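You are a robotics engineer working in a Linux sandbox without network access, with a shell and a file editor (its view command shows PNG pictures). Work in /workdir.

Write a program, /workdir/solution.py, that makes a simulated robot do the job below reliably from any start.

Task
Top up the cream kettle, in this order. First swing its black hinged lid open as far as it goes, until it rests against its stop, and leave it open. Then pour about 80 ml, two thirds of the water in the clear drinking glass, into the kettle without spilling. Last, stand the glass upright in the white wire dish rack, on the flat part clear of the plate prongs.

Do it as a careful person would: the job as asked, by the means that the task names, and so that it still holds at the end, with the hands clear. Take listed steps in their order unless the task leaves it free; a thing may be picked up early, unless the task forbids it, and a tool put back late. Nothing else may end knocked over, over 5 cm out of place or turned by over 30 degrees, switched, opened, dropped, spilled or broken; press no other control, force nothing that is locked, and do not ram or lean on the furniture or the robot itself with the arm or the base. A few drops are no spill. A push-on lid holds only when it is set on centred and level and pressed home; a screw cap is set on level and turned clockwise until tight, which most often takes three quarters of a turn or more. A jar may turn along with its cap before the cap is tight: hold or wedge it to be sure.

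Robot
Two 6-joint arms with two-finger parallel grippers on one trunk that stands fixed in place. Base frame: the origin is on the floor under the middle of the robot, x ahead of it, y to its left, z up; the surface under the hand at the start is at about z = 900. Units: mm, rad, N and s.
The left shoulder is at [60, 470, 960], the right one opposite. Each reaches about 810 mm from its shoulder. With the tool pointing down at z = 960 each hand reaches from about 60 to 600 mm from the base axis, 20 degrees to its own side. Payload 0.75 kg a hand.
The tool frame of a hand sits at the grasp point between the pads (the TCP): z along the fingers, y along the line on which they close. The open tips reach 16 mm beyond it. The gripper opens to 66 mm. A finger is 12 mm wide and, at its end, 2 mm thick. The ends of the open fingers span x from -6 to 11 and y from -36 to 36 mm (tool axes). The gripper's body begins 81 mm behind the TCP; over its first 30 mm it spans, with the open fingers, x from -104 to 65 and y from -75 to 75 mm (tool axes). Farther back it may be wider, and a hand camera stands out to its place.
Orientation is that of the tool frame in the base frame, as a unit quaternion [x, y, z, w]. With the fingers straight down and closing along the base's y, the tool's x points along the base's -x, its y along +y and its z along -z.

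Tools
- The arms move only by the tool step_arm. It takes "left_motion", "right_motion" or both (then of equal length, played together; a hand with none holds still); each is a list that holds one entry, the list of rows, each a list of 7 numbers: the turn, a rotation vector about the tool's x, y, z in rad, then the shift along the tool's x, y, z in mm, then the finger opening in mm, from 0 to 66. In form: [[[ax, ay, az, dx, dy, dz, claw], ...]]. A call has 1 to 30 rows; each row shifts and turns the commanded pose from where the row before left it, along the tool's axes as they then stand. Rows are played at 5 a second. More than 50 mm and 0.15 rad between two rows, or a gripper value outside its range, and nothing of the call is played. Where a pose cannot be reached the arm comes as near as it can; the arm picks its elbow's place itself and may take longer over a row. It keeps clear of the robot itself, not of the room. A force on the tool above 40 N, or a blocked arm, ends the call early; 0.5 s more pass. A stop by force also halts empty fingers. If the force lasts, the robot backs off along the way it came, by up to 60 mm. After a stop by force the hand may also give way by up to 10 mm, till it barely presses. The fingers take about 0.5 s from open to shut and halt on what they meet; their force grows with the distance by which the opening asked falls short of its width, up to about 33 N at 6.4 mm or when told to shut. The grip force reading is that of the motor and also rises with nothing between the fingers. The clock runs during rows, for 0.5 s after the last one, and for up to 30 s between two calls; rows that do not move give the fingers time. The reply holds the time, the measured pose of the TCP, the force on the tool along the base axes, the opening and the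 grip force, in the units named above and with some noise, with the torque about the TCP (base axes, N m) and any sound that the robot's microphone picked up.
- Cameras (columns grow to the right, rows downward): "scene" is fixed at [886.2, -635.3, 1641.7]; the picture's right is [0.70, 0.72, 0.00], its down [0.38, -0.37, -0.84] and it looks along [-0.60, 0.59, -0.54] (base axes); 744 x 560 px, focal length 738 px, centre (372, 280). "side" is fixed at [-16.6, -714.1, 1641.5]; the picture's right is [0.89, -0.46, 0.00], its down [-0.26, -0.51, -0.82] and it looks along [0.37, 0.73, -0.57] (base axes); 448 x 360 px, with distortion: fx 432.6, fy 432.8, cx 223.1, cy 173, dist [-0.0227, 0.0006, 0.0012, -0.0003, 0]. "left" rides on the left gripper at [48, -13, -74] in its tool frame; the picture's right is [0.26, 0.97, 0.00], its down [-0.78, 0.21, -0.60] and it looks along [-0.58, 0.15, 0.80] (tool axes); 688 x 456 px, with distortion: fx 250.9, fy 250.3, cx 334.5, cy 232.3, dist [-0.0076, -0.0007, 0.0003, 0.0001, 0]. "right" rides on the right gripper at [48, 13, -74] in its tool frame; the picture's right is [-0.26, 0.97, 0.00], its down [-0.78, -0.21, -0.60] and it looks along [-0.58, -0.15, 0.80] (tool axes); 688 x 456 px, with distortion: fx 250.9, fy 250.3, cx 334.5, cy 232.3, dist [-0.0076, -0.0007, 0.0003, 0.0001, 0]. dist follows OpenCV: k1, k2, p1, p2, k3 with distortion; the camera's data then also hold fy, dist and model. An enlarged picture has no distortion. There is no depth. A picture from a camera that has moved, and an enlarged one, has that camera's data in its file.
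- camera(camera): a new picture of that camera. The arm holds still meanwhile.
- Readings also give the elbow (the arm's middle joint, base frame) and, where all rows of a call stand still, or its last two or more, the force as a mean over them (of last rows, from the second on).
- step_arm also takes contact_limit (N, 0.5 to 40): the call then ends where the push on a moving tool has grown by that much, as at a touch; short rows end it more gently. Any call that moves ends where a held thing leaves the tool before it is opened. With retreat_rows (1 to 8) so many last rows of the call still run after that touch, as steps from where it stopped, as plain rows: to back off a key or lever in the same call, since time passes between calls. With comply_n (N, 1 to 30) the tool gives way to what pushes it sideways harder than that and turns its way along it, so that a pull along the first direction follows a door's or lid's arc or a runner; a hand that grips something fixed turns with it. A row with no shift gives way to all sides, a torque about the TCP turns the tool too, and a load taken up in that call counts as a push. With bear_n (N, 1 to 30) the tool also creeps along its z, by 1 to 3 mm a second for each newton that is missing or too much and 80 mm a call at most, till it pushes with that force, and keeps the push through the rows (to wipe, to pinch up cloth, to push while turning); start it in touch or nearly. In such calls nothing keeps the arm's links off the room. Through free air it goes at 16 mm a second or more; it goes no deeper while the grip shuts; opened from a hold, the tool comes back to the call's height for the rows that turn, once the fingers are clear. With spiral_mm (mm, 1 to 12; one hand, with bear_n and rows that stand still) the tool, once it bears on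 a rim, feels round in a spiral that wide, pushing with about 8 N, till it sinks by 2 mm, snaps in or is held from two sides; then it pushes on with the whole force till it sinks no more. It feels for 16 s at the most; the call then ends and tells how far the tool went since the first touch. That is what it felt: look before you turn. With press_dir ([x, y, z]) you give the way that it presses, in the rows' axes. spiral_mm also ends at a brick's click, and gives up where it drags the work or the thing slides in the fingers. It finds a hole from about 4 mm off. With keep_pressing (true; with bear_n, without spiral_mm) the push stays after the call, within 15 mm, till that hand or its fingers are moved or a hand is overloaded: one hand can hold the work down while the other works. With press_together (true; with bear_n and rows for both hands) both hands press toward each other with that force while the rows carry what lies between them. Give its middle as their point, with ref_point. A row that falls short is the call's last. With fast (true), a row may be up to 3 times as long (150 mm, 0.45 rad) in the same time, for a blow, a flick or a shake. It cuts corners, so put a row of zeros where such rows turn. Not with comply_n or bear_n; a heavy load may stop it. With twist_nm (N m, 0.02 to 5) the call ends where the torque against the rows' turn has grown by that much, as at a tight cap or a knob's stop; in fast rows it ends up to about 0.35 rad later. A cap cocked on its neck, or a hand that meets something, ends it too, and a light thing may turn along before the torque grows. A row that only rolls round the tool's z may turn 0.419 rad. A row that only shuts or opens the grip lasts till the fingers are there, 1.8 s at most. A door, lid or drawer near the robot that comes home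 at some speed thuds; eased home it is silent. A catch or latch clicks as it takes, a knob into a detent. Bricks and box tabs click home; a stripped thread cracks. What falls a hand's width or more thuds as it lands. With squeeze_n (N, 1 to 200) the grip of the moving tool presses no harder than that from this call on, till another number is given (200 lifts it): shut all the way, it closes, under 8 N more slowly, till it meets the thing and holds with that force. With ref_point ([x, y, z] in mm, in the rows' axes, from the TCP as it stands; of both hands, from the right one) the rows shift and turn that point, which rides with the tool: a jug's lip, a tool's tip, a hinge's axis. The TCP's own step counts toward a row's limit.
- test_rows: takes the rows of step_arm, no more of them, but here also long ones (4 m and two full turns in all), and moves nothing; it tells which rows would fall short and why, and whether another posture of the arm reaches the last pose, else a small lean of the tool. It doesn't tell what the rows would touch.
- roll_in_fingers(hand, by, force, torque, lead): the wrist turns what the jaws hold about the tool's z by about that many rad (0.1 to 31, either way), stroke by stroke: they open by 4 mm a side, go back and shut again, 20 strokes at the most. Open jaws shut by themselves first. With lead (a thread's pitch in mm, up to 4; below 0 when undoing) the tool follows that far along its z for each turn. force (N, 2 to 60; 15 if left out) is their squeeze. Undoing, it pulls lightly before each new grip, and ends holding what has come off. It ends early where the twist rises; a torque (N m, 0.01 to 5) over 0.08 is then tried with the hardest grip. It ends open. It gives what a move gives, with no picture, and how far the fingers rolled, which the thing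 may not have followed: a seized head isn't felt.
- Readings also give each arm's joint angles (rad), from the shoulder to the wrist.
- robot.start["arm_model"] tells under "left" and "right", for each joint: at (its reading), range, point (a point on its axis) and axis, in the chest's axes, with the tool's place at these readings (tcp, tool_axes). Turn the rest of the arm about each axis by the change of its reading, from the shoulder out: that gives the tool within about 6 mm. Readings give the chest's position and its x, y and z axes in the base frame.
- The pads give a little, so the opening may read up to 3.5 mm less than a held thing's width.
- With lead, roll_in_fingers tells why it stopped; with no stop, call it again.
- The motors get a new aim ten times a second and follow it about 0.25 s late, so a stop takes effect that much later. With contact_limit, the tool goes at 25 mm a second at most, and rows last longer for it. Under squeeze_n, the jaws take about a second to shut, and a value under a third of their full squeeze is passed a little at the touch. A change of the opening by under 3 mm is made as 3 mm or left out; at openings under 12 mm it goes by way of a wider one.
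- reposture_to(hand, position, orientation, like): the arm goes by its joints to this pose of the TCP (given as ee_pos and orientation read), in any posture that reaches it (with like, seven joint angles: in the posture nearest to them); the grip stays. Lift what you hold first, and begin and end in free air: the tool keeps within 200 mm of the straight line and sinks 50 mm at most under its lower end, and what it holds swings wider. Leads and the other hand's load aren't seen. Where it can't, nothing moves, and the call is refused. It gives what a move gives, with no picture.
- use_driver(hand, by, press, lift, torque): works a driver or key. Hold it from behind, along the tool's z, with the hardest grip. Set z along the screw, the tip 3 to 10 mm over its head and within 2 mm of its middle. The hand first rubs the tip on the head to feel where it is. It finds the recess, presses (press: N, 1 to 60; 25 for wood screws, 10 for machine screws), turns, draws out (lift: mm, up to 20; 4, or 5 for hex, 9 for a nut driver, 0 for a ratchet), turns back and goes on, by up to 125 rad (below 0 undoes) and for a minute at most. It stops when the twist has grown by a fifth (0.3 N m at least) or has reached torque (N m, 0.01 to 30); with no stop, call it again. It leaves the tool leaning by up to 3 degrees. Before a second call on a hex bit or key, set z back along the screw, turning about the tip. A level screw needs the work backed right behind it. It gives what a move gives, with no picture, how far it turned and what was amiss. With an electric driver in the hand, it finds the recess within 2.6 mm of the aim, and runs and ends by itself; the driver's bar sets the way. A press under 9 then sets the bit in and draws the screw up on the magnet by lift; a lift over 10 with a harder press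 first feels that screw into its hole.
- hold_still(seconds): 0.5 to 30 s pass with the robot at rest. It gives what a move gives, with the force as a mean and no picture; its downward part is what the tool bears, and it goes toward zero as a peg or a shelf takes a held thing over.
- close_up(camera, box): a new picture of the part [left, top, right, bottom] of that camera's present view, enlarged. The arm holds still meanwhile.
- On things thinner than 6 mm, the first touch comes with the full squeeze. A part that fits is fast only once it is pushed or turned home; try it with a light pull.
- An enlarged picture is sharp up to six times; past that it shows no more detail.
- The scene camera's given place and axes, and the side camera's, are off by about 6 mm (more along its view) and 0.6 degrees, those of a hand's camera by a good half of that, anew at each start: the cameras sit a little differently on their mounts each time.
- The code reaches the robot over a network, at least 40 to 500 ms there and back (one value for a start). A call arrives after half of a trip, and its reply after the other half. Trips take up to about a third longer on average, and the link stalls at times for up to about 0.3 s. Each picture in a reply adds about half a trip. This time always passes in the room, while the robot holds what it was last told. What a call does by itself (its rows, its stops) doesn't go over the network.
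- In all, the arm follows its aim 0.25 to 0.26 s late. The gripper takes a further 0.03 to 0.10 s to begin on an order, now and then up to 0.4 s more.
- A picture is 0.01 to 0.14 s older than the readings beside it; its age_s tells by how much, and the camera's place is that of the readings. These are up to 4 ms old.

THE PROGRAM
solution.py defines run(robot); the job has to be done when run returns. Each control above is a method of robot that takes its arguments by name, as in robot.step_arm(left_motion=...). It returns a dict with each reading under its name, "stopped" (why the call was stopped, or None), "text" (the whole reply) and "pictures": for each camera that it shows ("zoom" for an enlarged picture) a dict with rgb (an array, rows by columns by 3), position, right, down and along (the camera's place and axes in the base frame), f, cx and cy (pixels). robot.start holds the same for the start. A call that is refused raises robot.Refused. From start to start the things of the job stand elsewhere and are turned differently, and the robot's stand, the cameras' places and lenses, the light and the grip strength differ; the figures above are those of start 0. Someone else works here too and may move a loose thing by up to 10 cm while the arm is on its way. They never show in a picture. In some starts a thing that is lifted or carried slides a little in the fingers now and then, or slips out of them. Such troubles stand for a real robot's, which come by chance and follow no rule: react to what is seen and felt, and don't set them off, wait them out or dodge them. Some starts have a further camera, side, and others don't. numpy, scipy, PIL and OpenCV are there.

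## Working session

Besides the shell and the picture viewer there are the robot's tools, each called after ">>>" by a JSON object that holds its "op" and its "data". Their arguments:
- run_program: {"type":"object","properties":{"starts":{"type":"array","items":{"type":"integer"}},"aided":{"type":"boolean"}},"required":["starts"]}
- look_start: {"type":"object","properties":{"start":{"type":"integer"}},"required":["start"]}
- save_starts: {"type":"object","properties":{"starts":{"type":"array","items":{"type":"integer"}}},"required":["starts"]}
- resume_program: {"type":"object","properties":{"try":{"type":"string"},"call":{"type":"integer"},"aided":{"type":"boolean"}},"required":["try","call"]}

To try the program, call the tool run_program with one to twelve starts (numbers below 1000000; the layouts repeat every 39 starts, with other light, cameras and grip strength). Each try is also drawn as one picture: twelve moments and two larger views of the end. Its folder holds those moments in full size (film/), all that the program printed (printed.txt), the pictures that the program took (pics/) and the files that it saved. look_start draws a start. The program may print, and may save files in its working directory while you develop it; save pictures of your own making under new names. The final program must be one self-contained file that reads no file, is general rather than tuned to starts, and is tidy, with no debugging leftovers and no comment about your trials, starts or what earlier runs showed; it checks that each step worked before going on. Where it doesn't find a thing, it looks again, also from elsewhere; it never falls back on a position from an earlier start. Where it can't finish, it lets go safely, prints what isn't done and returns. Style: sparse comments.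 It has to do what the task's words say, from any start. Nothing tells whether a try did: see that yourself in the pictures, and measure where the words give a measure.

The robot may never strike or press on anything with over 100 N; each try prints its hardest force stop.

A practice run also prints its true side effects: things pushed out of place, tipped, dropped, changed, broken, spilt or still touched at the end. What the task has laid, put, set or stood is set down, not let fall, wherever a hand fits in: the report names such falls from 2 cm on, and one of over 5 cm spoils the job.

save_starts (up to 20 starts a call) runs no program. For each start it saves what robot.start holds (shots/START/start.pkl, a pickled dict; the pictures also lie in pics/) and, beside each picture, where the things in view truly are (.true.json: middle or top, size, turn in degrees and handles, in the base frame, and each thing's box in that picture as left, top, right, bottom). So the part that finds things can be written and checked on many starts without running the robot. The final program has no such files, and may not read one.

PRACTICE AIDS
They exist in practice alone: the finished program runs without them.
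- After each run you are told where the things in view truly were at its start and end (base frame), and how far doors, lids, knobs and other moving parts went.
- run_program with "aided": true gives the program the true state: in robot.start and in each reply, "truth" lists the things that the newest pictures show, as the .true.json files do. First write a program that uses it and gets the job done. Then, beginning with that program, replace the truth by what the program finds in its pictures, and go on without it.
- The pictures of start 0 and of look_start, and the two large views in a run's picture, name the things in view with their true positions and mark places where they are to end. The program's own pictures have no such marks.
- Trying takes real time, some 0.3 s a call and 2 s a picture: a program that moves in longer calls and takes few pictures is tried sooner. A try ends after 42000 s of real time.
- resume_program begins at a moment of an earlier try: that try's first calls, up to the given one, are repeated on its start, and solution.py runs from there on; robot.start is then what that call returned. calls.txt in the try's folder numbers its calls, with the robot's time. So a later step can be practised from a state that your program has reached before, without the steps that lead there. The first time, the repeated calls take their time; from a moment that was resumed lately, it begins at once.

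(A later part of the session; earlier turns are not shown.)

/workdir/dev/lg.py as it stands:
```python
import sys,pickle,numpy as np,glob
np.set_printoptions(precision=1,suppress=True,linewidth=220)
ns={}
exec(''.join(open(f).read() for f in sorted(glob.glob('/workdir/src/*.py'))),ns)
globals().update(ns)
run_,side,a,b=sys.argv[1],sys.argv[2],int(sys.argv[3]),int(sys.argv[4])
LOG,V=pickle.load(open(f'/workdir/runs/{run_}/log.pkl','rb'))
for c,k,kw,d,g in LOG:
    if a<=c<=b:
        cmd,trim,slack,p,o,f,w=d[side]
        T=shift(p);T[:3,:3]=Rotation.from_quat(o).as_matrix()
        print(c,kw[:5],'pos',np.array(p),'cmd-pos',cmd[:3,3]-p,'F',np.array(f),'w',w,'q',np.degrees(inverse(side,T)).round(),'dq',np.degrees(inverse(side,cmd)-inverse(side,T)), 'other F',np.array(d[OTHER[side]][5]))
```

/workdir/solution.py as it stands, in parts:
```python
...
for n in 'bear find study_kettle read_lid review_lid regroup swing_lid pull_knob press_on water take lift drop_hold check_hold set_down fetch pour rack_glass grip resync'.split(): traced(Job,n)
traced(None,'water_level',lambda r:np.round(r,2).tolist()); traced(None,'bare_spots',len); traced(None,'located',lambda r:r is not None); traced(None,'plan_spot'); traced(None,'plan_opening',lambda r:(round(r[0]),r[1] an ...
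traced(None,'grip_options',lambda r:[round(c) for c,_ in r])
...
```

```bash
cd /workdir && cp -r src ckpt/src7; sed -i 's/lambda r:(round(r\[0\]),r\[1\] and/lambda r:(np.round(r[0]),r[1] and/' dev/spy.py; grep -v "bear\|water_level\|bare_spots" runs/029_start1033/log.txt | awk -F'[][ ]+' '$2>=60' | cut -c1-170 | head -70
```

```text
[ 60  129] grip left -> 65.50 cpu 0 K [ 9. -4.] -2 lid 81.90 82 G [ 4.2 -1.2] [329.0, 87.0, 956.0] 0
[ 63  136]   see 12 scene* <genexpr> kettle 0.85 glass 0.98
[ 63  136]   see 13 left <genexpr> rack 0.80 kettle 0.76 fingers 0.88
[ 63  136]   see 12 scene* read_lid lid 0.85
[ 63  136]   see 13 left read_lid lid 0.78
[ 63  136] read_lid -> None cpu 0 K [ 5. -2.] 1 lid 81.90 81 G [ 4.1 -1.2] [329.0, 87.0, 956.0] 0
[ 63  136] review_lid -> None cpu 1 K [ 5. -2.] 1 lid 81.90 81 G [ 4.1 -1.2] [329.0, 87.0, 956.0] 0
[ 65  139]   see 14 left inspect_glass rack 0.73 kettle 0.46 lid 0.96 glass 0.57 fingers 0.89
[ 67  139]   see 15 left* inspect_glass glass 0.69
[ 67  139]   see 16 scene* inspect_glass glass 0.68
[ 69  139] water -> 121.70 cpu 2 K [ 5. -2.] 1 lid 81.90 81 G [3.2 0.3] [329.0, 87.0, 956.0] 0
[ 69  139] grip_options left -> [60, 91, 66] cpu 1
[ 69  139] grip_options right -> [21, 18, 13, 8, 7, 7] cpu 1
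[ 73  157]   see 19 right inspect_glass rack 0.51 kettle 0.13! glass 0.41 fingers 0.90
[ 75  157]   see 20 right* inspect_glass glass 0.68
[ 75  157]   see 21 scene* inspect_glass glass 0.61
[ 78  157]   see 24 right still_there rack 0.52 kettle 0.13! glass 0.42 fingers 0.91
[ 79  157]   see 25 scene* <genexpr> kettle 0.15! lid 0.20! glass 0.99
[ 80  157]   see 26 side* <genexpr> rack 0.81 kettle 0.07! lid 0.20! glass 0.62
[ 80  157] take TROUBLE the kettle is not where it was
[ 80  157] fetch TROUBLE the kettle is not where it was
[ 81  157]   see 27 scene search_views rack 0.78 glass 0.56
[ 85  171]   see 28 left search_views rack 0.76 glass 0.56 fingers 0.93
[ 85  171] located body 0 -> False cpu 0
[ 88  179]   see 29 right search_views rack 0.60 glass 0.17! fingers 0.84
[ 88  179] located body 0 -> False cpu 1
[ 91  188]   see 30 left search_views rack 0.76 glass 0.57 fingers 0.91
[ 91  188] located body 0 -> False cpu 1
[ 93  193]   see 31 left search_views rack 0.75 fingers 0.93
[ 93  193] located body 0 -> True cpu 1
[ 95  200]   see 32 left study_kettle body 0.27! fingers 0.97
[ 97  204]   see 33 left study_kettle rack 0.76 body 0.10! fingers 0.83
[101  216]   see 34 right study_kettle rack 0.47 body 0.09! glass 0.54 fingers 0.78
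[103  220]   see 35 right study_kettle rack 0.39 body 0.14! glass 0.74 fingers 0.95
[104  220]   see 36 scene* study_kettle kettle 0.19!
[104  220]   see 35 right study_kettle kettle 0.18!
[104  220]   see 34 right study_kettle kettle 0.13!
[104  220]   see 33 left study_kettle kettle 0.11!
[104  220]   see 32 left study_kettle kettle 0.31!
[104  220]   see 31 left study_kettle
[104  220]   see 31 left read_lid
[104  220]   see 32 left read_lid lid 0.44!
[104  220]   see 33 left read_lid lid 0.46
[104  220]   see 34 right read_lid lid 0.41!
[104  220]   see 35 right read_lid lid 0.33!
[104  220]   see 36 scene* read_lid lid 0.14!
[104  220] read_lid -> None cpu 1 K [-14. 121.] 169 lid 2.90 15 G [ 4.1 -1.7] [329.0, 87.0, 956.0] 0
[104  220] study_kettle -> None cpu 5 K [-14. 121.] 169 lid 2.90 15 G [ 4.1 -1.7] [329.0, 87.0, 956.0] 0
[104  220] find kettle -> None cpu 9 K [-14. 121.] 169 lid 2.90 15 G [ 4.1 -1.7] [329.0, 87.0, 956.0] 0
[105  229] regroup -> None cpu 9 K [-14. 121.] 169 lid 2.90 15 G [ 4.1 -1.7] [329.0, 87.0, 956.0] 0
[105  229] plan_opening -> (28, 'right', np.float64(0.65)) cpu 0
[108  240]   see 37 left still_there lid 0.29! fingers 0.28!
[109  240]   see 38 scene* <genexpr> kettle 0.17! lid 0.14!
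[110  240]   see 39 side* <genexpr> rack 0.93 kettle 0.08! lid 0.04! glass 0.51
[110  240] swing_lid TROUBLE the kettle is not where it was
[111  240]   see 40 scene search_views rack 0.78 glass 0.54
[114  249]   see 41 left search_views rack 0.80 glass 0.58 fingers 0.31!
[114  249] located body 0 -> True cpu 0
[116  256]   see 42 left study_kettle body 0.69 fingers 0.26!
[118  260]   see 43 left study_kettle rack 0.85 body 0.76 fingers 0.32!
[122  275]   see 44 right study_kettle rack 0.54 body 0.67 fingers 0.87
[124  280]   see 45 right study_kettle rack 0.58 body 0.59 glass 0.85 fingers 0.90
[125  280]   see 46 scene* study_kettle kettle 0.81
[125  280]   see 45 right study_kettle kettle 0.69
[125  280]   see 44 right study_kettle kettle 0.76
[125  280]   see 43 left study_kettle kettle 0.73
[125  280]   see 42 left study_kettle kettle 0.74
[125  280]   see 41 left study_kettle kettle 0.78
[125  280]   see 41 left read_lid
[125  280]   see 42 left read_lid lid 0.67
```

View /workdir/runs/029_start1033/film.png

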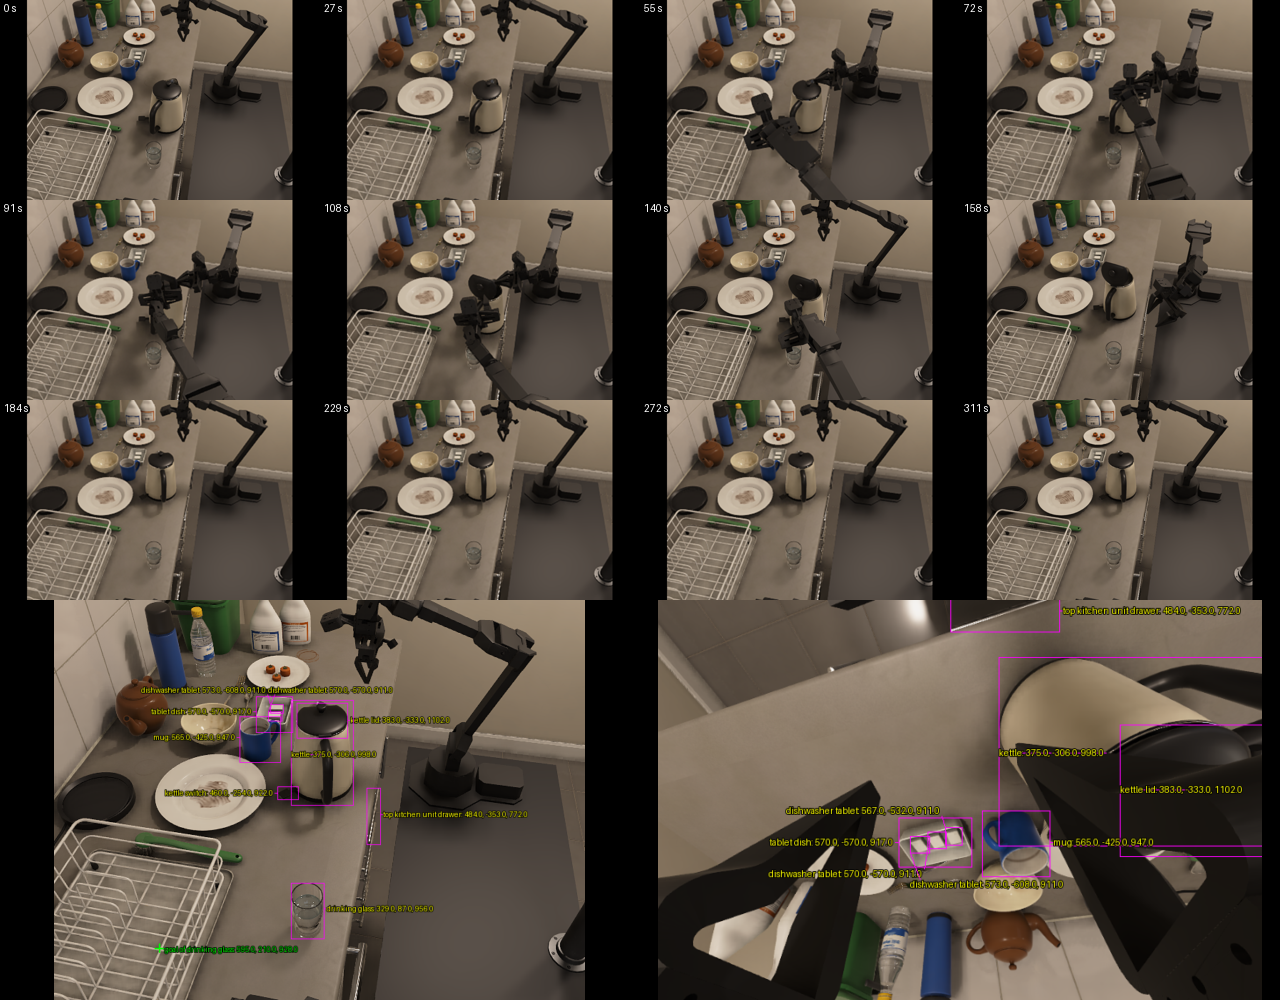

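```bash
cd /workdir; cat src/7_job.py
```

```text
# ---------------------------------------------------------------- the job

THINGS = ("rack", "kettle", "lid", "glass", "fingers")
WANTED_ML, WANTED_SHARE, LEEWAY_ML = 80.0, 2 / 3, 15.0
PIVOT, SLIDE = np.r_[rad([1, 4, 0]), 0, 0, 0], np.r_[rad([0.7, 6, 0]), 3, 0.5, 14]  # how the glass may move in the fingers
SEARCH_POSTURES = [("left", [-0.71, -0.43, 1.29, 0.12, 1.9, -0.1]), ("right", [0.77, -0.35, 1.26, 0.09, 1.75, -0.15]),
                   ("left", [-0.9, -0.1, 0.95, 0.1, 1.9, 0.3]), ("left", [-0.3, -0.35, 1.2, 0, 1.9, -0.3]),
                   ("right", [1.1, -0.1, 0.95, 0, 1.85, 0])]


class Job(Rig):
    def __init__(self, robot):
        super().__init__(robot)
        self.fixed = [camera for camera in ("scene", "side") if camera in robot.start["pictures"]]
        self.votes, self.spots = 0, []  # where the counter is bare, and where the glass may be set down
        self.doubts = set()  # what has to be searched for before the job goes on
        self.full = None  # the water in the glass before any was poured

    # ------------------------------------------------------------ looking

    def observe(self, view, names=THINGS):
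        """Take in a picture; returns the things that it shows where they were thought to be."""
        world = self.world
        present = world.known | {"body"} | ({"fingers"} if view.camera in self.arms and view.camera != world.hand else set())
        names = [name for name in names if name in present]
        if view.camera in self.arms:
            world.loosen(view.camera, 0.06 * SPREADS[view.camera])
        while names:
            fitted, shares = world.fitted(view, names)
            names = [name for name in shares if shares[name] > ENOUGH[name]]
            if len(names) == len(shares):
                self.world = fitted
                break
        return names

    def middle(self, name):
        if name == "held":
            return place(self.tool(self.world.hand) @ self.world.load(), 56 * EZ[None])[0]
        return self.world.pose(name)[:3, 3] + {"kettle": 140, "glass": 56, "rack": 60}[name] * EZ

    def close_up(self, camera, name):
        return self.shoot(camera, self.middle(name), {"kettle": 190, "rack": 260}.get(name, 80))

    def look_from(self, side, name, roll=0.0):
        """Bring a hand's camera over a thing; returns the picture, or None if it can't get there."""
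        distance, pitch = (150, 58) if name == "glass" else (240, 42)
        point = self.middle(name)
        q = plan_lookout(self.world, side, self.arms[side].q, point, distance, rad(pitch), roll)
        if q is None:
            return None
        self.travel(side, q)
        return self.shoot(side)

    def still_there(self, name, side):
        """Whether the hand's camera or a fixed one shows the thing at its known place."""
        if name in self.observe(self.shoot(side)):
            return True
        return any(name in self.observe(self.close_up(camera, name)) for camera in self.fixed)

    def confirm(self, name, side):
        if not self.still_there(name, side):
            self.doubts.add(name)
            raise Trouble(f"the {name} is not where it was")

    def search_views(self, missing):
        """Lists of pictures of the counter from ever more places, enlarged where the glass may be."""
        views = [self.shoot("scene")]
        self.world.reset("scene")
        self.observe(views[0])
        for side, posture in SEARCH_POSTURES:
            if side != self.world.hand:
                self.park(OTHER[side])
                self.travel(side, np.array(posture))
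                views = views[:1] + views[1:][-1:] + [self.shoot(side)]
                self.observe(views[-1])
                yield views
                for view in views[-1], views[0]:
                    for spot in likely_spots(self.world, view, "glass", 0, 2) if missing == ["glass"] else []:
                        yield [self.shoot(camera, spot + 56 * EZ, 110) for camera in (side, "scene")]

    def find(self, *names):
        """Search the counter for things."""
        missing = list(names)
        self.world.known -= {*names, *(["lid"] if "kettle" in names else [])}
        if "glass" in names:
            self.world.floor = COUNTER
        for views in self.search_views(missing):
            for name in list(missing):
                for turn in rad([0, 180, 90, 270]) if name == "rack" else [0]:
                    world = located(self.world, views, "body" if name == "kettle" else name, turn)
                    if world is not None:
                        self.world = world
                        missing.remove(name)
                        break
            if not missing:
                break
        else:
            raise Trouble("could not find the " + " and the ".join(missing))
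        if "kettle" in names:
            self.study_kettle(views[-1:])
        self.doubts -= set(names)

    def study_kettle(self, views):
        """Look at the kettle from both sides to tell where its handle is and how its lid stands."""
        for side in self.arms:
            if side != self.world.hand:
                self.park(OTHER[side])
                for roll in (0.5, -0.5):
                    view = self.look_from(side, "kettle", roll)
                    if view is not None:
                        self.observe(view, ["rack", "body", "glass", "fingers"])
                        views.append(view)
        views.append(self.close_up("scene", "kettle"))
        self.world["kettle"][2] = best_angle(self.world, views, "kettle", rad(np.arange(0, 360, 5)), ["ends"])
        self.world.loosen("kettle", [0.5, 0.5, 0.06])
        for view in views[::-1]:
            self.observe(view, ["kettle"])
        self.read_lid(views)
        self.chart(views)

    def read_lid(self, views):
        self.world.reset("lid", best_angle(self.world, views, "lid", rad(np.arange(0, 91, 3)), ["lid"]), [0.03])
        for view in views:
            self.observe(view, ["lid"])
        angle = self.world["lid"][0]
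        self.world.reset("lid", np.clip(angle, 0, LID_OPEN if angle > rad(15) else rad(1.5)))  # a low lid drops shut

    def inspect_glass(self, side):
        """Look at the glass from above, searching for it if it is gone; returns the views that show it."""
        for _ in range(3):
            if "glass" not in self.world.known:
                self.find("glass")
            self.world.loosen("glass", [2, 2])
            for eye in (side, OTHER[side]):
                self.park(OTHER[eye])
                whole = self.look_from(eye, "glass")
                if whole is not None:
                    self.observe(whole)
                    near, far = (self.close_up(camera, "glass") for camera in (eye, "scene"))
                    if self.observe(near, ["glass"]):
                        views = [near, far] if self.observe(far, ["glass"]) else [near]
                        self.chart([whole, *map(self.shoot, self.fixed)])
                        self.park(OTHER[side])
                        return views
                    break
            self.world.known.discard("glass")
        raise Trouble("could not get a clear view of the glass")

    def chart(self, views):
        self.votes = np.clip(self.votes, -2, 2) + sum(bare_votes(self.world, view) for view in views)
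        self.spots = bare_spots(self.world, self.votes)

    def water(self):
        """How much water the standing glass holds."""
        readings = []
        for _ in range(3):
            readings += [water_level(self.world, view) for view in self.inspect_glass("left")]
            level, clarity = max(readings, key=lambda reading: reading[1])
            if clarity > 0.3:
                return volume_below(np.mean([z for z, c in readings if c > 0.6 * clarity and abs(z - level) < 4]) * EZ, 0)
        raise Trouble("could not see the water in the glass")

    # ------------------------------------------------------------ handling

    def park(self, side):
        arm = self.arms[side]
        if side != self.world.hand and self.miss(side, arm.home) > 20:
            self.travel(side, arm.home)

    def back_off(self, side, distance):
        self.glide(side, [self.tool(side) @ shift(-distance * EZ)], 2 * SLOW)

    def reach(self, side, pose, within=1.2):
        self.glide(side, [pose], SLOW)
        self.settle(side, pose, within)

    def press_on(self, side, direction, limit):
        """Move in short steps until something stops the tool; returns whether it did."""
        start = self.tool(side)
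        gone = 0.0
        for sent in np.arange(4, limit + 1, 4.0):
            self.glide(side, [shift(sent * direction) @ start], SLOW, False)
            before, gone = gone, (self.tool(side) - start)[:3, 3] @ direction
            if gone - before < 1.8 and sent - gone > 4.5:
                return True
        return False

    # ------------------------------------------------------------ the lid

    def open_lid(self):
        if not self.lid_is_open():
            self.doubts.add("lid")
            self.swing_lid()
            self.review_lid()
            if not self.lid_is_open():
                raise Trouble("the lid did not stay open")

    def lid_is_open(self):
        return self.world["lid"][0] > LID_OPEN - rad(7)

    def review_lid(self):
        for side in ("right", "left"):
            self.park(side)
            self.grip(side, OPEN)
        self.world.known.discard("lid")
        self.world.loosen("kettle", [3, 3, 0.04])
        views = [self.close_up("scene", "kettle"), self.look_from("left", "kettle")]
        views = [view for view in views if view is not None]
        if sum("kettle" in self.observe(view) for view in views):
            self.read_lid(views)
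        else:
            self.find("kettle")
        self.doubts -= {"kettle", "lid"}

    def swing_lid(self):
        """One hand holds the kettle down by its rim while the other takes the knob over."""
        plan = plan_opening(self.world)[1]
        if plan is None:
            raise Trouble("the knob is out of reach")
        side, grip, share, rest = plan
        helper, arm = OTHER[side], self.arms[side]

        def over_rim(height):
            return shift(height * EZ) @ self.world.pose("kettle") @ rest

        def at_knob(angle, back=0):
            return knob_path(self.world, grip, share, angle) @ shift(-back * EZ)

        self.park(side)
        arm.claw, self.arms[helper].claw = KNOB_GAP, 0.0
        self.travel(helper, self.world.joints(helper, over_rim(60)))
        self.confirm("kettle", helper)
        try:
            self.reach(helper, over_rim(12))
            shut = self.world["lid"][0]
            self.travel(side, self.world.joints(side, at_knob(shut, 90)))
            self.confirm("kettle", side)
            if not self.press_on(helper, -EZ, 36):
                raise Trouble("the rim was not felt")
            self.hold_down(helper)
            self.world.loosen("kettle", [1.5, 1.5, 0.015])
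            self.reach(side, at_knob(shut, 35))
            self.confirm("kettle", side)
            try:
                self.reach(side, at_knob(shut), 2)
                self.relax(side)
                if not 18 < self.grip(side, 0.0) < 27:
                    raise Trouble("the fingers missed the knob")
                self.pull_knob(side, at_knob, shut)
            finally:
                self.relax(side)
                self.grip(side, 38.0)
                self.back_off(side, 60)
        finally:
            self.relax(helper)
            self.glide(helper, [shift(30 * EZ) @ self.tool(helper)], SLOW)
            self.park(side)

    def hold_down(self, side):
        arm = self.arms[side]
        q = arm.q
        for force in (13, 16, 19, 22):
            self.bear(side, q, [-force * EZ] * 2)
            if norm(arm.force) > 30:
                break

    def pull_knob(self, side, at_knob, shut):
        arm = self.arms[side]

        def swung():
            x, _, z = place(inv(self.world.pose("kettle")) @ self.tool(side), 6 * EZ[None])[0] - HINGE
            return np.arctan2(z, -x)

        def check():
            if arm.opening < 14:
                raise Trouble("the knob slipped out of the fingers")

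        start, q = swung(), arm.q
        upward = self.world.pose("kettle")[:3, :3] @ unit([0.2, 0, 1])
        for pull in np.arange(7, 33, 2.5):
            self.bear(side, q, [pull * upward] * 2)
            check()
            if swung() - start > rad(4):
                break
        else:
            raise Trouble("the lid's catch does not give")
        self.relax(side)
        angle, drags = shut + swung() - start, []
        for sent in rad([25, 45, 60, 70, 76, 79, 82, 85, 88, 91, 94]):
            if sent > angle:
                self.glide(side, at_knob(np.linspace(angle, sent, 4)[1:]), SLOW, False)
                check()
                before, angle = angle, shut + swung() - start
                self.world.reset("lid", min(angle, LID_OPEN))
                drags.append(-arm.force @ self.world.pose("kettle")[:3, 0])
                if angle > rad(77) and (angle - before < rad(1.3) or drags[-1] > max(drags[-4:-1], default=np.inf) + 4):
                    break
        self.world.reset("lid", LID_OPEN)

    # ------------------------------------------------------------ the glass

    def take(self, side, grips):
        """Pick the glass up with the best of these grips."""
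        arm, doubted = self.arms[side], None
        for _ in range(6):
            self.inspect_glass(side)
            self.confirm("kettle", side)
            spot = self.world.pose("glass")[:3, 3]
            plan = plan_take(self.world, side, spot, grips)[1]
            if plan is None:
                raise Trouble(f"the {side} hand can't reach the glass")
            grip, stand = plan

            def at_glass(back):
                return shift(self.world.pose("glass")[:3, 3] - spot) @ stand @ grip @ shift(-back * EZ)

            # Where the low view is no good, a second look from above that finds the glass unmoved has to do.
            trusted = doubted is not None and norm(spot - doubted) < 4
            arm.claw = OPEN
            self.travel(side, self.world.joints(side, at_glass(100)))
            for back in (50, 0):
                if not self.still_there("glass", side) and not trusted:
                    doubted = spot
                    break
                self.reach(side, at_glass(back), 1.2 if back else 2)
            else:
                if self.lift(side, at_glass(0), grip):
                    self.confirm("kettle", side)
                    return
            self.glide(side, [at_glass(100)], 2 * SLOW)
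        raise Trouble("could not pick up the glass")

    def lift(self, side, pose, grip):
        """Close the fingers on the glass and raise it; if it does not come along as gripped, let it stand."""
        world = self.world
        if self.miss(side, world.joints(side, pose)) > 4:
            return False
        self.relax(side)
        if 47 < self.grip(side, 0.0) < 62:
            world.hand, world.grip, self.arms[side].payload = side, inv(grip), 0.25
            world.reset("held")
            world.known.discard("glass")
            self.glide(side, [shift(35 * EZ) @ pose], SLOW)
            if self.check_hold(side) < 10:
                return True
            self.press_on(side, -EZ, 65)
        self.drop_hold(side)
        return False

    def drop_hold(self, side):
        """Open the fingers; the glass is taken to stand below where it was held."""
        world, arm = self.world, self.arms[side]
        if world.hand == side:
            world.reset("glass", self.middle("held")[:2], [3, 3])
            world.known.discard("held")
            world.hand, world.grip, arm.payload = None, None, 0.0
            world.floor = COUNTER + RACK_FLOOR * (abs(self.place_in_rack()) < RACK_RAILS[0][:2]).all()
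        self.relax(side)
        self.grip(side, OPEN)

    def place_in_rack(self):
        return (inv(self.world.pose("rack")) @ self.world.pose("glass"))[:2, 3]

    def check_hold(self, side):
        """See how the glass now lies in the fingers; returns how far it has slid since it was gripped."""
        if self.arms[side].opening < 45:
            raise Trouble("the glass slipped out of the fingers")
        self.world.loosen("held", SPREADS["held"])
        views = [self.close_up(camera, "held") for camera in self.fixed] + [self.shoot(side)]
        trials = [held_in(self.world, views, 0.15)]
        for spread, bonus in ((PIVOT, 0.12), (SLIDE, 0)):
            loose = self.world.copy()
            loose.loosen("held", spread)
            trials += [held_in(loose, views[k:] + views[:k], bonus) for k in range(len(views))]
        self.world = max(trials, key=lambda trial: trial[0])[1]
        return norm(self.world["held"][3:])

    def carry(self, side, pose):
        """Bring the held glass to a pose; once it is up, see that it has not slid before taking it over anything."""
        load = self.world.load()
        way = self.route(side, self.world.joints(side, pose @ inv(load)))
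        self.go(side, way[:12], CARRY)
        self.check_hold(side)
        if norm((self.world.load() - load)[:3, 3]) > 8:
            self.travel(side, self.world.joints(side, pose @ inv(self.world.load())))
        else:
            self.go(side, way[12:], CARRY)

    def stand_glass(self, side, path, in_rack):
        """Lower the glass along poses of it, the last of which is just above the floor, and let go of it."""
        def tools():
            return path() @ inv(self.world.load())

        self.carry(side, path()[0])
        self.check_hold(side)
        if in_rack:
            self.confirm("rack", side)
        else:
            self.observe(self.shoot(side))
        try:
            self.glide(side, tools(), 1.5 * SLOW)
            self.check_hold(side)
            self.settle(side, tools()[-1])
            if not self.press_on(side, -EZ, 55):
                raise Trouble("the glass found nothing to stand on")
        except Trouble:
            above = tools()[tools()[:, 2, 3] > self.tool(side)[2, 3]]
            if len(above) and self.arms[side].opening > 45:
                self.glide(side, above[::-1], SLOW)
            raise
        self.drop_hold(side)
        self.back_off(side, 55 if in_rack else 95)

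    def set_down(self, side, next_user=()):
        """Stand the glass on the counter, where the next hand can take it."""
        grips = [(0, inv(self.world.load()))]
        spot = plan_spot(self.world, self.spots, [(side, grips), *next_user])[1]
        if spot is None:
            spot = plan_spot(self.world, self.spots, [(side, grips)])[1]
        if spot is None:
            raise Trouble("no place to stand the glass")
        stand = plan_take(self.world, side, spot, grips)[1][1]
        self.stand_glass(side, lambda: shift(np.array([[45], [10]]) * EZ) @ stand, in_rack=False)

    def fetch(self, purpose, sides):
        """Pick the glass up with the hand that suits the purpose best, passing it on if that hand can't reach it."""
        if "glass" not in self.world.known:
            self.inspect_glass("left")
        world, spot = self.world, self.world.pose("glass")[:3, 3]
        grips = {side: grip_options(world, side, purpose) for side in sides}
        cost, side, relay = cheapest([(plan_take(world, side, spot, grips[side])[0] + 3 * (side == "right"), side, None) for side in sides])
        for user in sides:
            if grips[user] and cheapest(grips[user])[0] + 20 < cost:
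                for mover in SHOULDER:
                    extra, plan = plan_take(world, mover, spot, CARRY_GRIPS)
                    if plan is not None:
                        users = [(mover, [(0, plan[0])]), (user, grips[user])]
                        total = 10 + 0.5 * extra + plan_spot(world, self.spots, users)[0]
                        cost, side, relay = cheapest([(cost, side, relay), (total, user, users[0])])
        if cost == np.inf:
            self.doubts.add("kettle")
            raise Trouble("no arm can bring the glass there")
        if relay is not None:
            self.take(*relay)
            self.set_down(relay[0], [(side, grips[side])])
        self.take(side, grips[side])
        return side

    def top_up(self):
        self.open_lid()
        left = self.water()
        self.full = self.full or left
        keep = self.full - (WANTED_ML + WANTED_SHARE * self.full) / 2
        if left > keep + LEEWAY_ML:
            motion = pouring_tilts(left, keep)
            side = self.fetch(motion, list(SHOULDER))
            self.pour(side, *motion)
            self.set_down(side, [("left", grip_options(self.world, "left", "rack"))])
            left = self.water()
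        print(f"Poured {self.full - left:.0f} of {self.full:.0f} ml.")
        if left > keep + LEEWAY_ML:
            raise Trouble("too little water ran out")

    def pour(self, side, onset, tilts):
        pour = cheapest(plan_pour(self.world, side, self.world.load(), onset, tilts))[1]
        if pour is None:
            raise Trouble("no way to tilt the glass over the kettle")

        def tools(tilts):
            return pour_path(self.world, pour, tilts, onset) @ inv(self.world.load())

        def check():
            if self.check_hold(side) > 14:
                raise Trouble("the glass has slid in the fingers")
            self.confirm("kettle", side)

        lean = np.linspace(0, tilts[0], 8)
        self.carry(side, pour_path(self.world, pour, lean, onset)[0])
        check()
        try:
            self.glide(side, tools(lean), CARRY)
            check()
            self.settle(side, tools(tilts)[0], 2.5)
            self.follow(side, self.world.joints(side, tools(tilts[1:])))
        finally:
            if self.arms[side].opening > 45:
                now = np.arccos(min((self.tool(side) @ self.world.load())[2, 2], 1))
                self.glide(side, tools(np.linspace(now, 0, 8)[1:]), CARRY)

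    def rack_glass(self):
        if self.world.floor == COUNTER:
            self.fetch("rack", ["left"])
            berth = cheapest(plan_berth(self.world, self.world.load(), -1))[1]
            if berth is None:
                raise Trouble("no way into the rack")
            self.stand_glass("left", lambda: rack_path(self.world, berth, np.array([130, 100, 70, 40, 10.0])), in_rack=True)
        self.world.loosen("glass", [3, 3])
        if not self.still_there("glass", "left"):
            self.inspect_glass("left")
        self.park("left")
        if self.world.floor == COUNTER or self.place_in_rack()[0] > -GLASS_R.max():
            raise Trouble("the glass does not stand on the flat part of the rack")

    # ------------------------------------------------------------ the whole job

    def survey(self):
        views = {camera: self.view(camera, picture) for camera, picture in self.robot.start["pictures"].items()}
        for side in self.arms:
            self.observe(views[side], ["fingers"])
        self.find("rack", "kettle", "glass")
        self.chart([views[camera] for camera in self.fixed])

    def regroup(self):
        """After a mishap: see where things are, stand the glass down if it is still held, and clear the hands."""
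        side = self.world.hand
        if side is not None and self.grip(side, 0.0) < 45:
            self.glide(side, [shift(40 * EZ) @ self.tool(side)], SLOW)
            self.drop_hold(side)
            self.park(side)
        for name in ("kettle", "rack"):
            if name in self.doubts:
                self.find(name)
        if self.world.hand is not None:
            self.set_down(side)
        if "lid" in self.doubts:
            self.review_lid()
        for side in self.arms:
            self.park(side)

    def persist(self, step, tries=6):
        """Repeat a step until it has worked; returns whether it did."""
        for attempt in range(tries):
            try:
                if attempt:
                    self.regroup()
                step()
                return True
            except (Trouble, self.robot.Refused) as trouble:
                print("Setback:", trouble)
        return False


def run(robot):
    job = Job(robot)
    steps = [("find the kettle, the glass and the rack", job.survey), ("open the kettle's lid", job.open_lid),
             ("pour the water", job.top_up), ("stand the glass in the rack", job.rack_glass)]
    while steps and job.persist(steps[0][1]):
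        steps.pop(0)
    if steps:
        job.doubts.clear()
        job.persist(job.regroup, 2)
        print("Not done:", "; ".join(name for name, _ in steps))
```

```bash
cd /workdir/dev; python lg.py 029_start1033 right 68 90; sed -n 66,92p ../runs/029_start1033/calls.txt | cut -c1-200; ls ../runs/029_start1033 ../runs/029_start1033/film
```

```text
70 left_ pos [ 300.6 -470.7 1160.3] cmd-pos [1.1 1.2 3.1] F [-2.4 -0.7 -1. ] w 65.8 q [ -0. -20.  91.   0. 109.  -1.] dq [ 0.2  0.2 -0.8  0.1  0.3  0.2] other F [11.5 -0.3  7.3]
71 right pos [ 259.7 -182.3 1286.8] cmd-pos [-2.4 -5.4 13.7] F [ 0.6  0.2 -5.9] w 65.8 q [ 72. -21.  82. -31.  74.  50.] dq [ 0.3 -1.1 -0.8 -0.4 -0.4  0.1] other F [ 9.  -1.4  5.2]
72 right pos [ 202.6    0.4 1118.6] cmd-pos [0.9 1.  6.2] F [ 0.1 -9.9 -2.9] w 65.8 q [ 86.   7.  81. -37.  67.  61.] dq [-0.  -0.2 -0.6 -0.2 -0.1 -0.2] other F [6.5 0.  4.1]
82 right pos [ 357.7 -215.7 1129.3] cmd-pos [-1.8 -6.7 12.6] F [ 6.2 11.2  3.8] w 65.5 q [ 51.  -4.  85. -21.  84.  36.] dq [-0.2 -1.8 -0.1 -0.5  0.2  0. ] other F [ 5.3 -0.6  2.7]
83 right pos [ 300.6 -470.6 1158.2] cmd-pos [-5.6  0.9  4.7] F [11.1  1.7  7.8] w 65.8 q [ -0. -19.  91.  -0. 109.  -0.] dq [ 0.1 -1.2  0.1  0.1  0.3  0. ] other F [ 4.5 -0.4  0.7]
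84 left_ pos [ 300.1 -470.6 1157.8] cmd-pos [-5.1  0.9  5.1] F [8.9 0.8 5.1] w 65.8 q [ -0. -19.  91.  -0. 109.  -0.] dq [ 0.1 -1.1 -0.1  0.1  0.4  0. ] other F [ 2.5  1.8 -9.4]
86 left_ pos [ 299.4 -470.6 1157.7] cmd-pos [-4.4  0.9  5.2] F [7.7 0.7 4.2] w 65.8 q [ -0. -19.  91.  -0. 109.   0.] dq [ 0.1 -1.1 -0.2  0.1  0.3 -0.1] other F [-2.5 -1.2  3.8]
87 right pos [ 249.1 -261.4 1270.3] cmd-pos [-3.8 -2.7  8.7] F [ 2.7  0.2 -3.4] w 65.8 q [ 44. -20.  72.   5. 101.  -8.] dq [ 0.  -1.1 -0.5  0.2 -0.5 -0.2] other F [-0.9 -1.1  2.8]
89 right pos [ 300.9 -470.1 1157.1] cmd-pos [-0.8 -0.1 -0.1] F [-0.2  1.   3.1] w 65.8 q [ -0. -19.  91.  -0. 109.  -0.] dq [ 0.1 -0.1  0.1 -0.1  0.1  0.2] other F [-2.3 -1.3  1.2]
90 left_ pos [ 300.6 -470.5 1156.4] cmd-pos [-0.5  0.3  0.6] F [-0.5  0.9  1.2] w 65.8 q [ -0. -19.  91.  -0. 109.  -0.] dq [ 0.1 -0.1  0.  -0.1 -0.   0.3] other F [ -7.6  10.9 -21.2]
66 139.4 s close_up
67 139.5 s close_up
68 139.8 s camera
69 139.9 s camera
70 147.9 s step_arm
71 152.6 s step_arm
72 157.1 s step_arm
73 157.2 s camera
74 157.6 s close_up
75 157.7 s close_up
76 158.1 s camera
77 158.2 s camera
78 159.2 s camera
79 159.5 s close_up
80 159.8 s close_up
81 160.5 s camera
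82 164.6 s step_arm
83 168.4 s step_arm
84 171.4 s step_arm
85 171.5 s camera
86 175.1 s step_arm
87 179.1 s step_arm
88 179.2 s camera
89 183.9 s step_arm
90 188.2 s step_arm
91 188.2 s camera
92 193.4 s step_arm
../runs/029_start1033:
calls.txt
film
film.png
log.pkl
log.txt
pics
printed.txt
solution.py

../runs/029_start1033/film:
00_0s.png
01_27s.png
02_55s.png
03_72s.png
04_91s.png
05_108s.png
06_140s.png
07_158s.png
08_184s.png
09_229s.png
10_272s.png
11_311s.png
```

```bash
cd /workdir; cat runs/029_start1033/printed.txt | head -60; ls runs/029_start1033/pics | head -100 | tr '\n' ' '; cat dev/p.py; cat src/4_find.py
```

```text
Setback: the kettle is not where it was
Setback: the kettle is not where it was
Traceback (most recent call last):
  File "solution.py", line 1967, in run
    try: _run(SPY)
         ~~~~^^^^^
  File "solution.py", line 1882, in run
    while steps and job.persist(steps[0][1]):
                    ~~~~~~~~~~~^^^^^^^^^^^^^
  File "solution.py", line 1871, in persist
    step()
    ~~~~^^
  File "solution.py", line 1785, in top_up
    self.open_lid()
    ~~~~~~~~~~~~~^^
  File "solution.py", line 1528, in open_lid
    self.swing_lid()
    ~~~~~~~~~~~~~~^^
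  File "solution.py", line 1926, in g
    try: r=f(*a,**k)
           ~^^^^^^^^
  File "solution.py", line 1552, in swing_lid
    plan = plan_opening(self.world)[1]
           ~~~~~~~~~~~~^^^^^^^^^^^^
  File "solution.py", line 1929, in g
    log(name,*[x for x in a if isinstance(x,(str,int))],'->',(a[3][-1],a[0].arms[a[1]].pose[:3,3]) if name=='bear' else show(r),f'cpu {time.process_time()-t:.0f}',*(state(a[0]) if owner and name not in('observe','bear','resync') else [])); return r
                                                                                                                        ~~~~^^^
  File "solution.py", line 1933, in <lambda>
    traced(None,'water_level',lambda r:np.round(r,2).tolist()); traced(None,'bare_spots',len); traced(None,'located',lambda r:r is not None); traced(None,'plan_spot'); traced(None,'plan_opening',lambda r:(round(r[0]),r[1] and r[1][0],r[1] and r[1][2]))
                                                                                                                                                                                                             ~~~~~^^^^^^
OverflowError: cannot convert float infinity to integer
000_left.json 000_left.png 000_right.json 000_right.png 000_scene.json 000_scene.png 000_side.json 000_side.png 001_scene.json 001_scene.png 004_left.json 004_left.png 007_left.json 007_left.png 009_left.json 009_left.png 014_right.json 014_right.png 017_right.json 017_right.png 018_zoom.json 018_zoom.png 021_right.json 021_right.png 022_zoom.json 022_zoom.png 027_left.json 027_left.png 041_left.json 041_left.png 077_zoom.json 077_zoom.png 080_left.json 080_left.png 082_left.json 082_left.png 083_zoom.json 083_zoom.png 084_zoom.json 084_zoom.png 085_scene.json 085_scene.png 086_side.json 086_side.png 092_right.json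 092_right.png 093_zoom.json 093_zoom.png 094_zoom.json 094_zoom.png 095_scene.json 095_scene.png 096_side.json 096_side.png 097_right.json 097_right.png 098_zoom.json 098_zoom.png 099_zoom.json 099_zoom.png 100_scene.json 100_scene.png 105_left.json 105_left.png 108_right.json 108_right.png 112_left.json 112_left.png 114_left.json 114_left.png 117_left.json 117_left.png 119_left.json 119_left.png 124_right.json 124_right.png 126_right.json 126_right.png 127_zoom.json 127_zoom.png 132_left.json 132_left.png 133_zoom.json 133_zoom.png 134_zoom.json 134_zoom.png 135_scene.json 135_scene.png 138_left.json 138_left.png 141_left.json 141_left.png 143_left.json 143_left.png 148_right.json 148_right.png 150_right.json 150_right.png 151_zoom.json 151_zoom.png # usage: p.py run cols width n n n...   (n = picture number in order, from 1)
import sys,glob; from mont import mont
fs=[f for f in sorted(glob.glob(f'/workdir/runs/{sys.argv[1]}/pics/*.png')) if '/000_' not in f]
mont([fs[int(n)-1] for n in sys.argv[4:]],'/workdir/dev/v.png',int(sys.argv[2]),int(sys.argv[3]))
# ---------------------------------------------------------------- finding things

ENOUGH = {"body": 0.4, "kettle": 0.36, "lid": 0.45, "glass": 0.33, "held": 0.25, "rack": 0.35, "fingers": 0.45}
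CELL = 5.0
CELLS = vec(np.arange(170, 640, CELL)[:, None], np.arange(-200, 520, CELL), COUNTER)
RACK_ECHOES = np.vstack([grid([0], np.arange(-90, 91, 15), [0]), grid([-55, 55], [-25, 0, 25], [0])])


def water_tint(view, p):
    """How much the picture at these points of the camera's frame is a clear, faintly bluish patch of a glass's size."""
    colours, around = view.colours(3 * view.f / np.median(p[:, 2])), compass(rad(np.arange(0, 360, 30)))
    inside, beyond = (sample(colours, view.pixels(p[:, None] + r * around)) for r in (12, 46))
    change = inside.mean(1, keepdims=True) - beyond
    red, green, blue = np.moveaxis(change, -1, 0)
    clear = (abs(change).max(-1) < 0.4) & (abs(green - blue) < 0.12)
    return (np.tanh((np.minimum(green, blue) - red) / 0.05) * clear).mean(1)


def likely_spots(world, view, name, turn, count):
    """The places on the counter where the picture looks most like the thing."""
    camera = world.eye(view)
    eye, by_hand = camera[:3, 3], view.camera in SHOULDER
    step = {"body": 7, "rack": 5, "glass": 3}[name]
    xs, ys = np.arange(200, 900 if name == "rack" else 640, step), np.arange(-600, 700, step)
    spots = vec(*grid(xs, ys).T, COUNTER)
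    p = place(inv(camera), spots + 100 * EZ)
    seen = view.shows(p, -60 if name == "rack" else 8) & (norm(p) < (800 if by_hand else 1800))
    for other, distance in (("rack", rack_distance), ("kettle", kettle_distance)):
        if other in world.known:
            seen &= distance(place(inv(world.pose(other)), spots)) > 5
    if not seen.any():
        return []
    typical = np.array([350 if by_hand else 900, 0, eye[2] - COUNTER])
    if name == "rack":
        m = RACK_MARKS[::3]
    else:
        m = kettle_body_marks(typical)[::2] if name == "body" else glass_marks(typical)[:100:3]
        turn = bearing(eye - spots[seen])
    score = np.full(len(spots), -1.0)
    blur = round(max(1, 0.45 * step * view.f / np.median(p[seen, 2])), 1)
    score[seen] = view.support(inv(camera) @ shift(spots[seen]) @ spin(2, turn), m, blur)
    if name == "glass":
        score[seen] += 0.45 * water_tint(view, place(inv(camera), spots[seen] + 55 * EZ))
    return [spots[i] for i in peaks(score.reshape(len(xs), len(ys)), count, 21 if name == "glass" else 3) if seen[i]]


def located(world, views, name, turn=0.0):
    """A copy of the world with the thing where the pictures together show it best, or None."""
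    slot = "kettle" if name == "body" else name

    def tried(view, spots):
        for spot in spots:
            trial = world.copy()
            trial.reset(slot, [*spot[:2], turn][:len(SPREADS[slot])], [40, 40, 0.05][:len(SPREADS[slot])])
            trial, shares = trial.fitted(view, [name], 0)
            yield shares.get(name, 0), spot, view, trial

    trials = []
    for view in views:
        found = sorted(tried(view, likely_spots(world, view, name, turn, 8 if name == "rack" else 4)), key=lambda t: -t[0])
        reached = 0.2
        while name == "rack" and found and found[0][0] > reached + 0.04:  # its wires repeat, so a fit may be some wires off
            reached = found[0][0]
            found = sorted([*found, *tried(view, place(shift(found[0][1]) @ spin(2, turn), RACK_ECHOES))], key=lambda t: -t[0])
        trials += found[:2]
    best, best_score = None, 0.12
    for share, _, source, trial in trials:
        score = share - ENOUGH[name]
        for view in views if score > 0 else []:
            if view is not source:
                both, shares = trial.fitted(view, [name])
                extra = shares.get(name, ENOUGH[name]) - ENOUGH[name]
                score, trial = score + extra, both if extra > 0 else trial
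        if score > best_score:
            best, best_score = trial, score
    return best


def best_angle(world, views, slot, angles, names):
    """The value of the kettle's or the lid's angle that suits the pictures best."""
    trial, scores = world.copy(), np.zeros(len(angles))
    for (k, angle), view, name in itertools.product(enumerate(angles), views, names):
        trial[slot][-1] = angle
        m, T = trial.visible_marks(view, name), trial.relative(view, [name], trial.x)
        if len(m):
            blur = np.clip(np.round(4 * view.f / norm(T[0, :3, 3] + 150 * T[0, :3, 2])) / 2, 1.5, 5)
            scores[k] += view.support(T, m, blur)[0] * (len(m) if slot == "kettle" else min(len(m), 20))
    return angles[scores.argmax()]


def held_in(world, views, score):
    """A score for the pictures of the held glass, and the world that has taken in those that suit it."""
    for view in views:
        fitted, shares = world.fitted(view, ["held"])
        share = shares.get("held", 0)
        world, score = fitted if share > ENOUGH["held"] else world, score + share
    return score, world


def water_level(world, view):
    """Height of the water in the standing glass, and how clearly its bluish surface shows there."""
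    T = world.relative(view, ["glass"], world.x)[0]
    blue = view.colours(0.4 * view.f / T[2, 3]) @ np.float32([-1, 0.5, 0.5])
    levels, around = np.arange(GLASS_FLOOR + 3, GLASS_H - 8, 0.25)[:, None], rad(np.arange(0, 360, 4))
    inside, beyond = (sample(blue, view.pixels(place(T, vec(r * np.cos(around), r * np.sin(around), levels))))
                      for r in (bore(levels) - 1.8, bore(levels) + 1.8))
    score = np.tanh((inside - beyond) / 0.06).mean(1)
    return levels[score.argmax(), 0], score.max()


def bare_votes(world, view):
    """For each cell of the counter: 1 where the picture shows it smooth and bare, -1 where not, 0 where it is hidden."""
    camera, cells = world.eye(view), CELLS.reshape(-1, 3)
    p = place(inv(camera), cells)
    flat = sample(cv2.GaussianBlur(view.log, (0, 0), 1.5), view.pixels(p)).reshape(CELLS.shape[:2])
    rays = np.linspace(cells, cells + 250 * unit(camera[:3, 3] - cells), 20)
    seen = view.shows(p) & (glass_distance(place(inv(world.pose("glass")), rays)).min(0) > 0)
    if seen.any():
        seen[seen] = ~world.hidden(view, cells[seen], "counter")
    return np.where(np.hypot(*np.gradient(flat)) < 0.07, 1, -1) * binary_erosion(seen.reshape(flat.shape))


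def bare_spots(world, votes):
    """The glass's own place, and the places on the same stretch of counter that have room for it."""
    centre = world.pose("glass")[:3, 3]
    distance = norm(CELLS - centre)
    blots = label(votes <= 0, np.ones((3, 3)))[0]
    bare = (blots == 0) | (np.bincount(blots.flat)[blots] < 5) | (distance < 45) & (votes == 0)
    room = CELL * distance_transform_edt(np.pad(bare, 1))[1:-1, 1:-1] > 39
    regions = label(room)[0]
    beside = room & (distance < 150) & (CELLS[..., 0] > centre[0] - 20)
    good = room & (regions == np.bincount(regions[beside], minlength=1).argmax()) & (distance < 300)
    row, column = np.indices(good.shape)
    return [centre, *CELLS[good & (column % 4 == 0) & ((row % 4 == 0) | ~np.roll(good, 1, 0))]]
```

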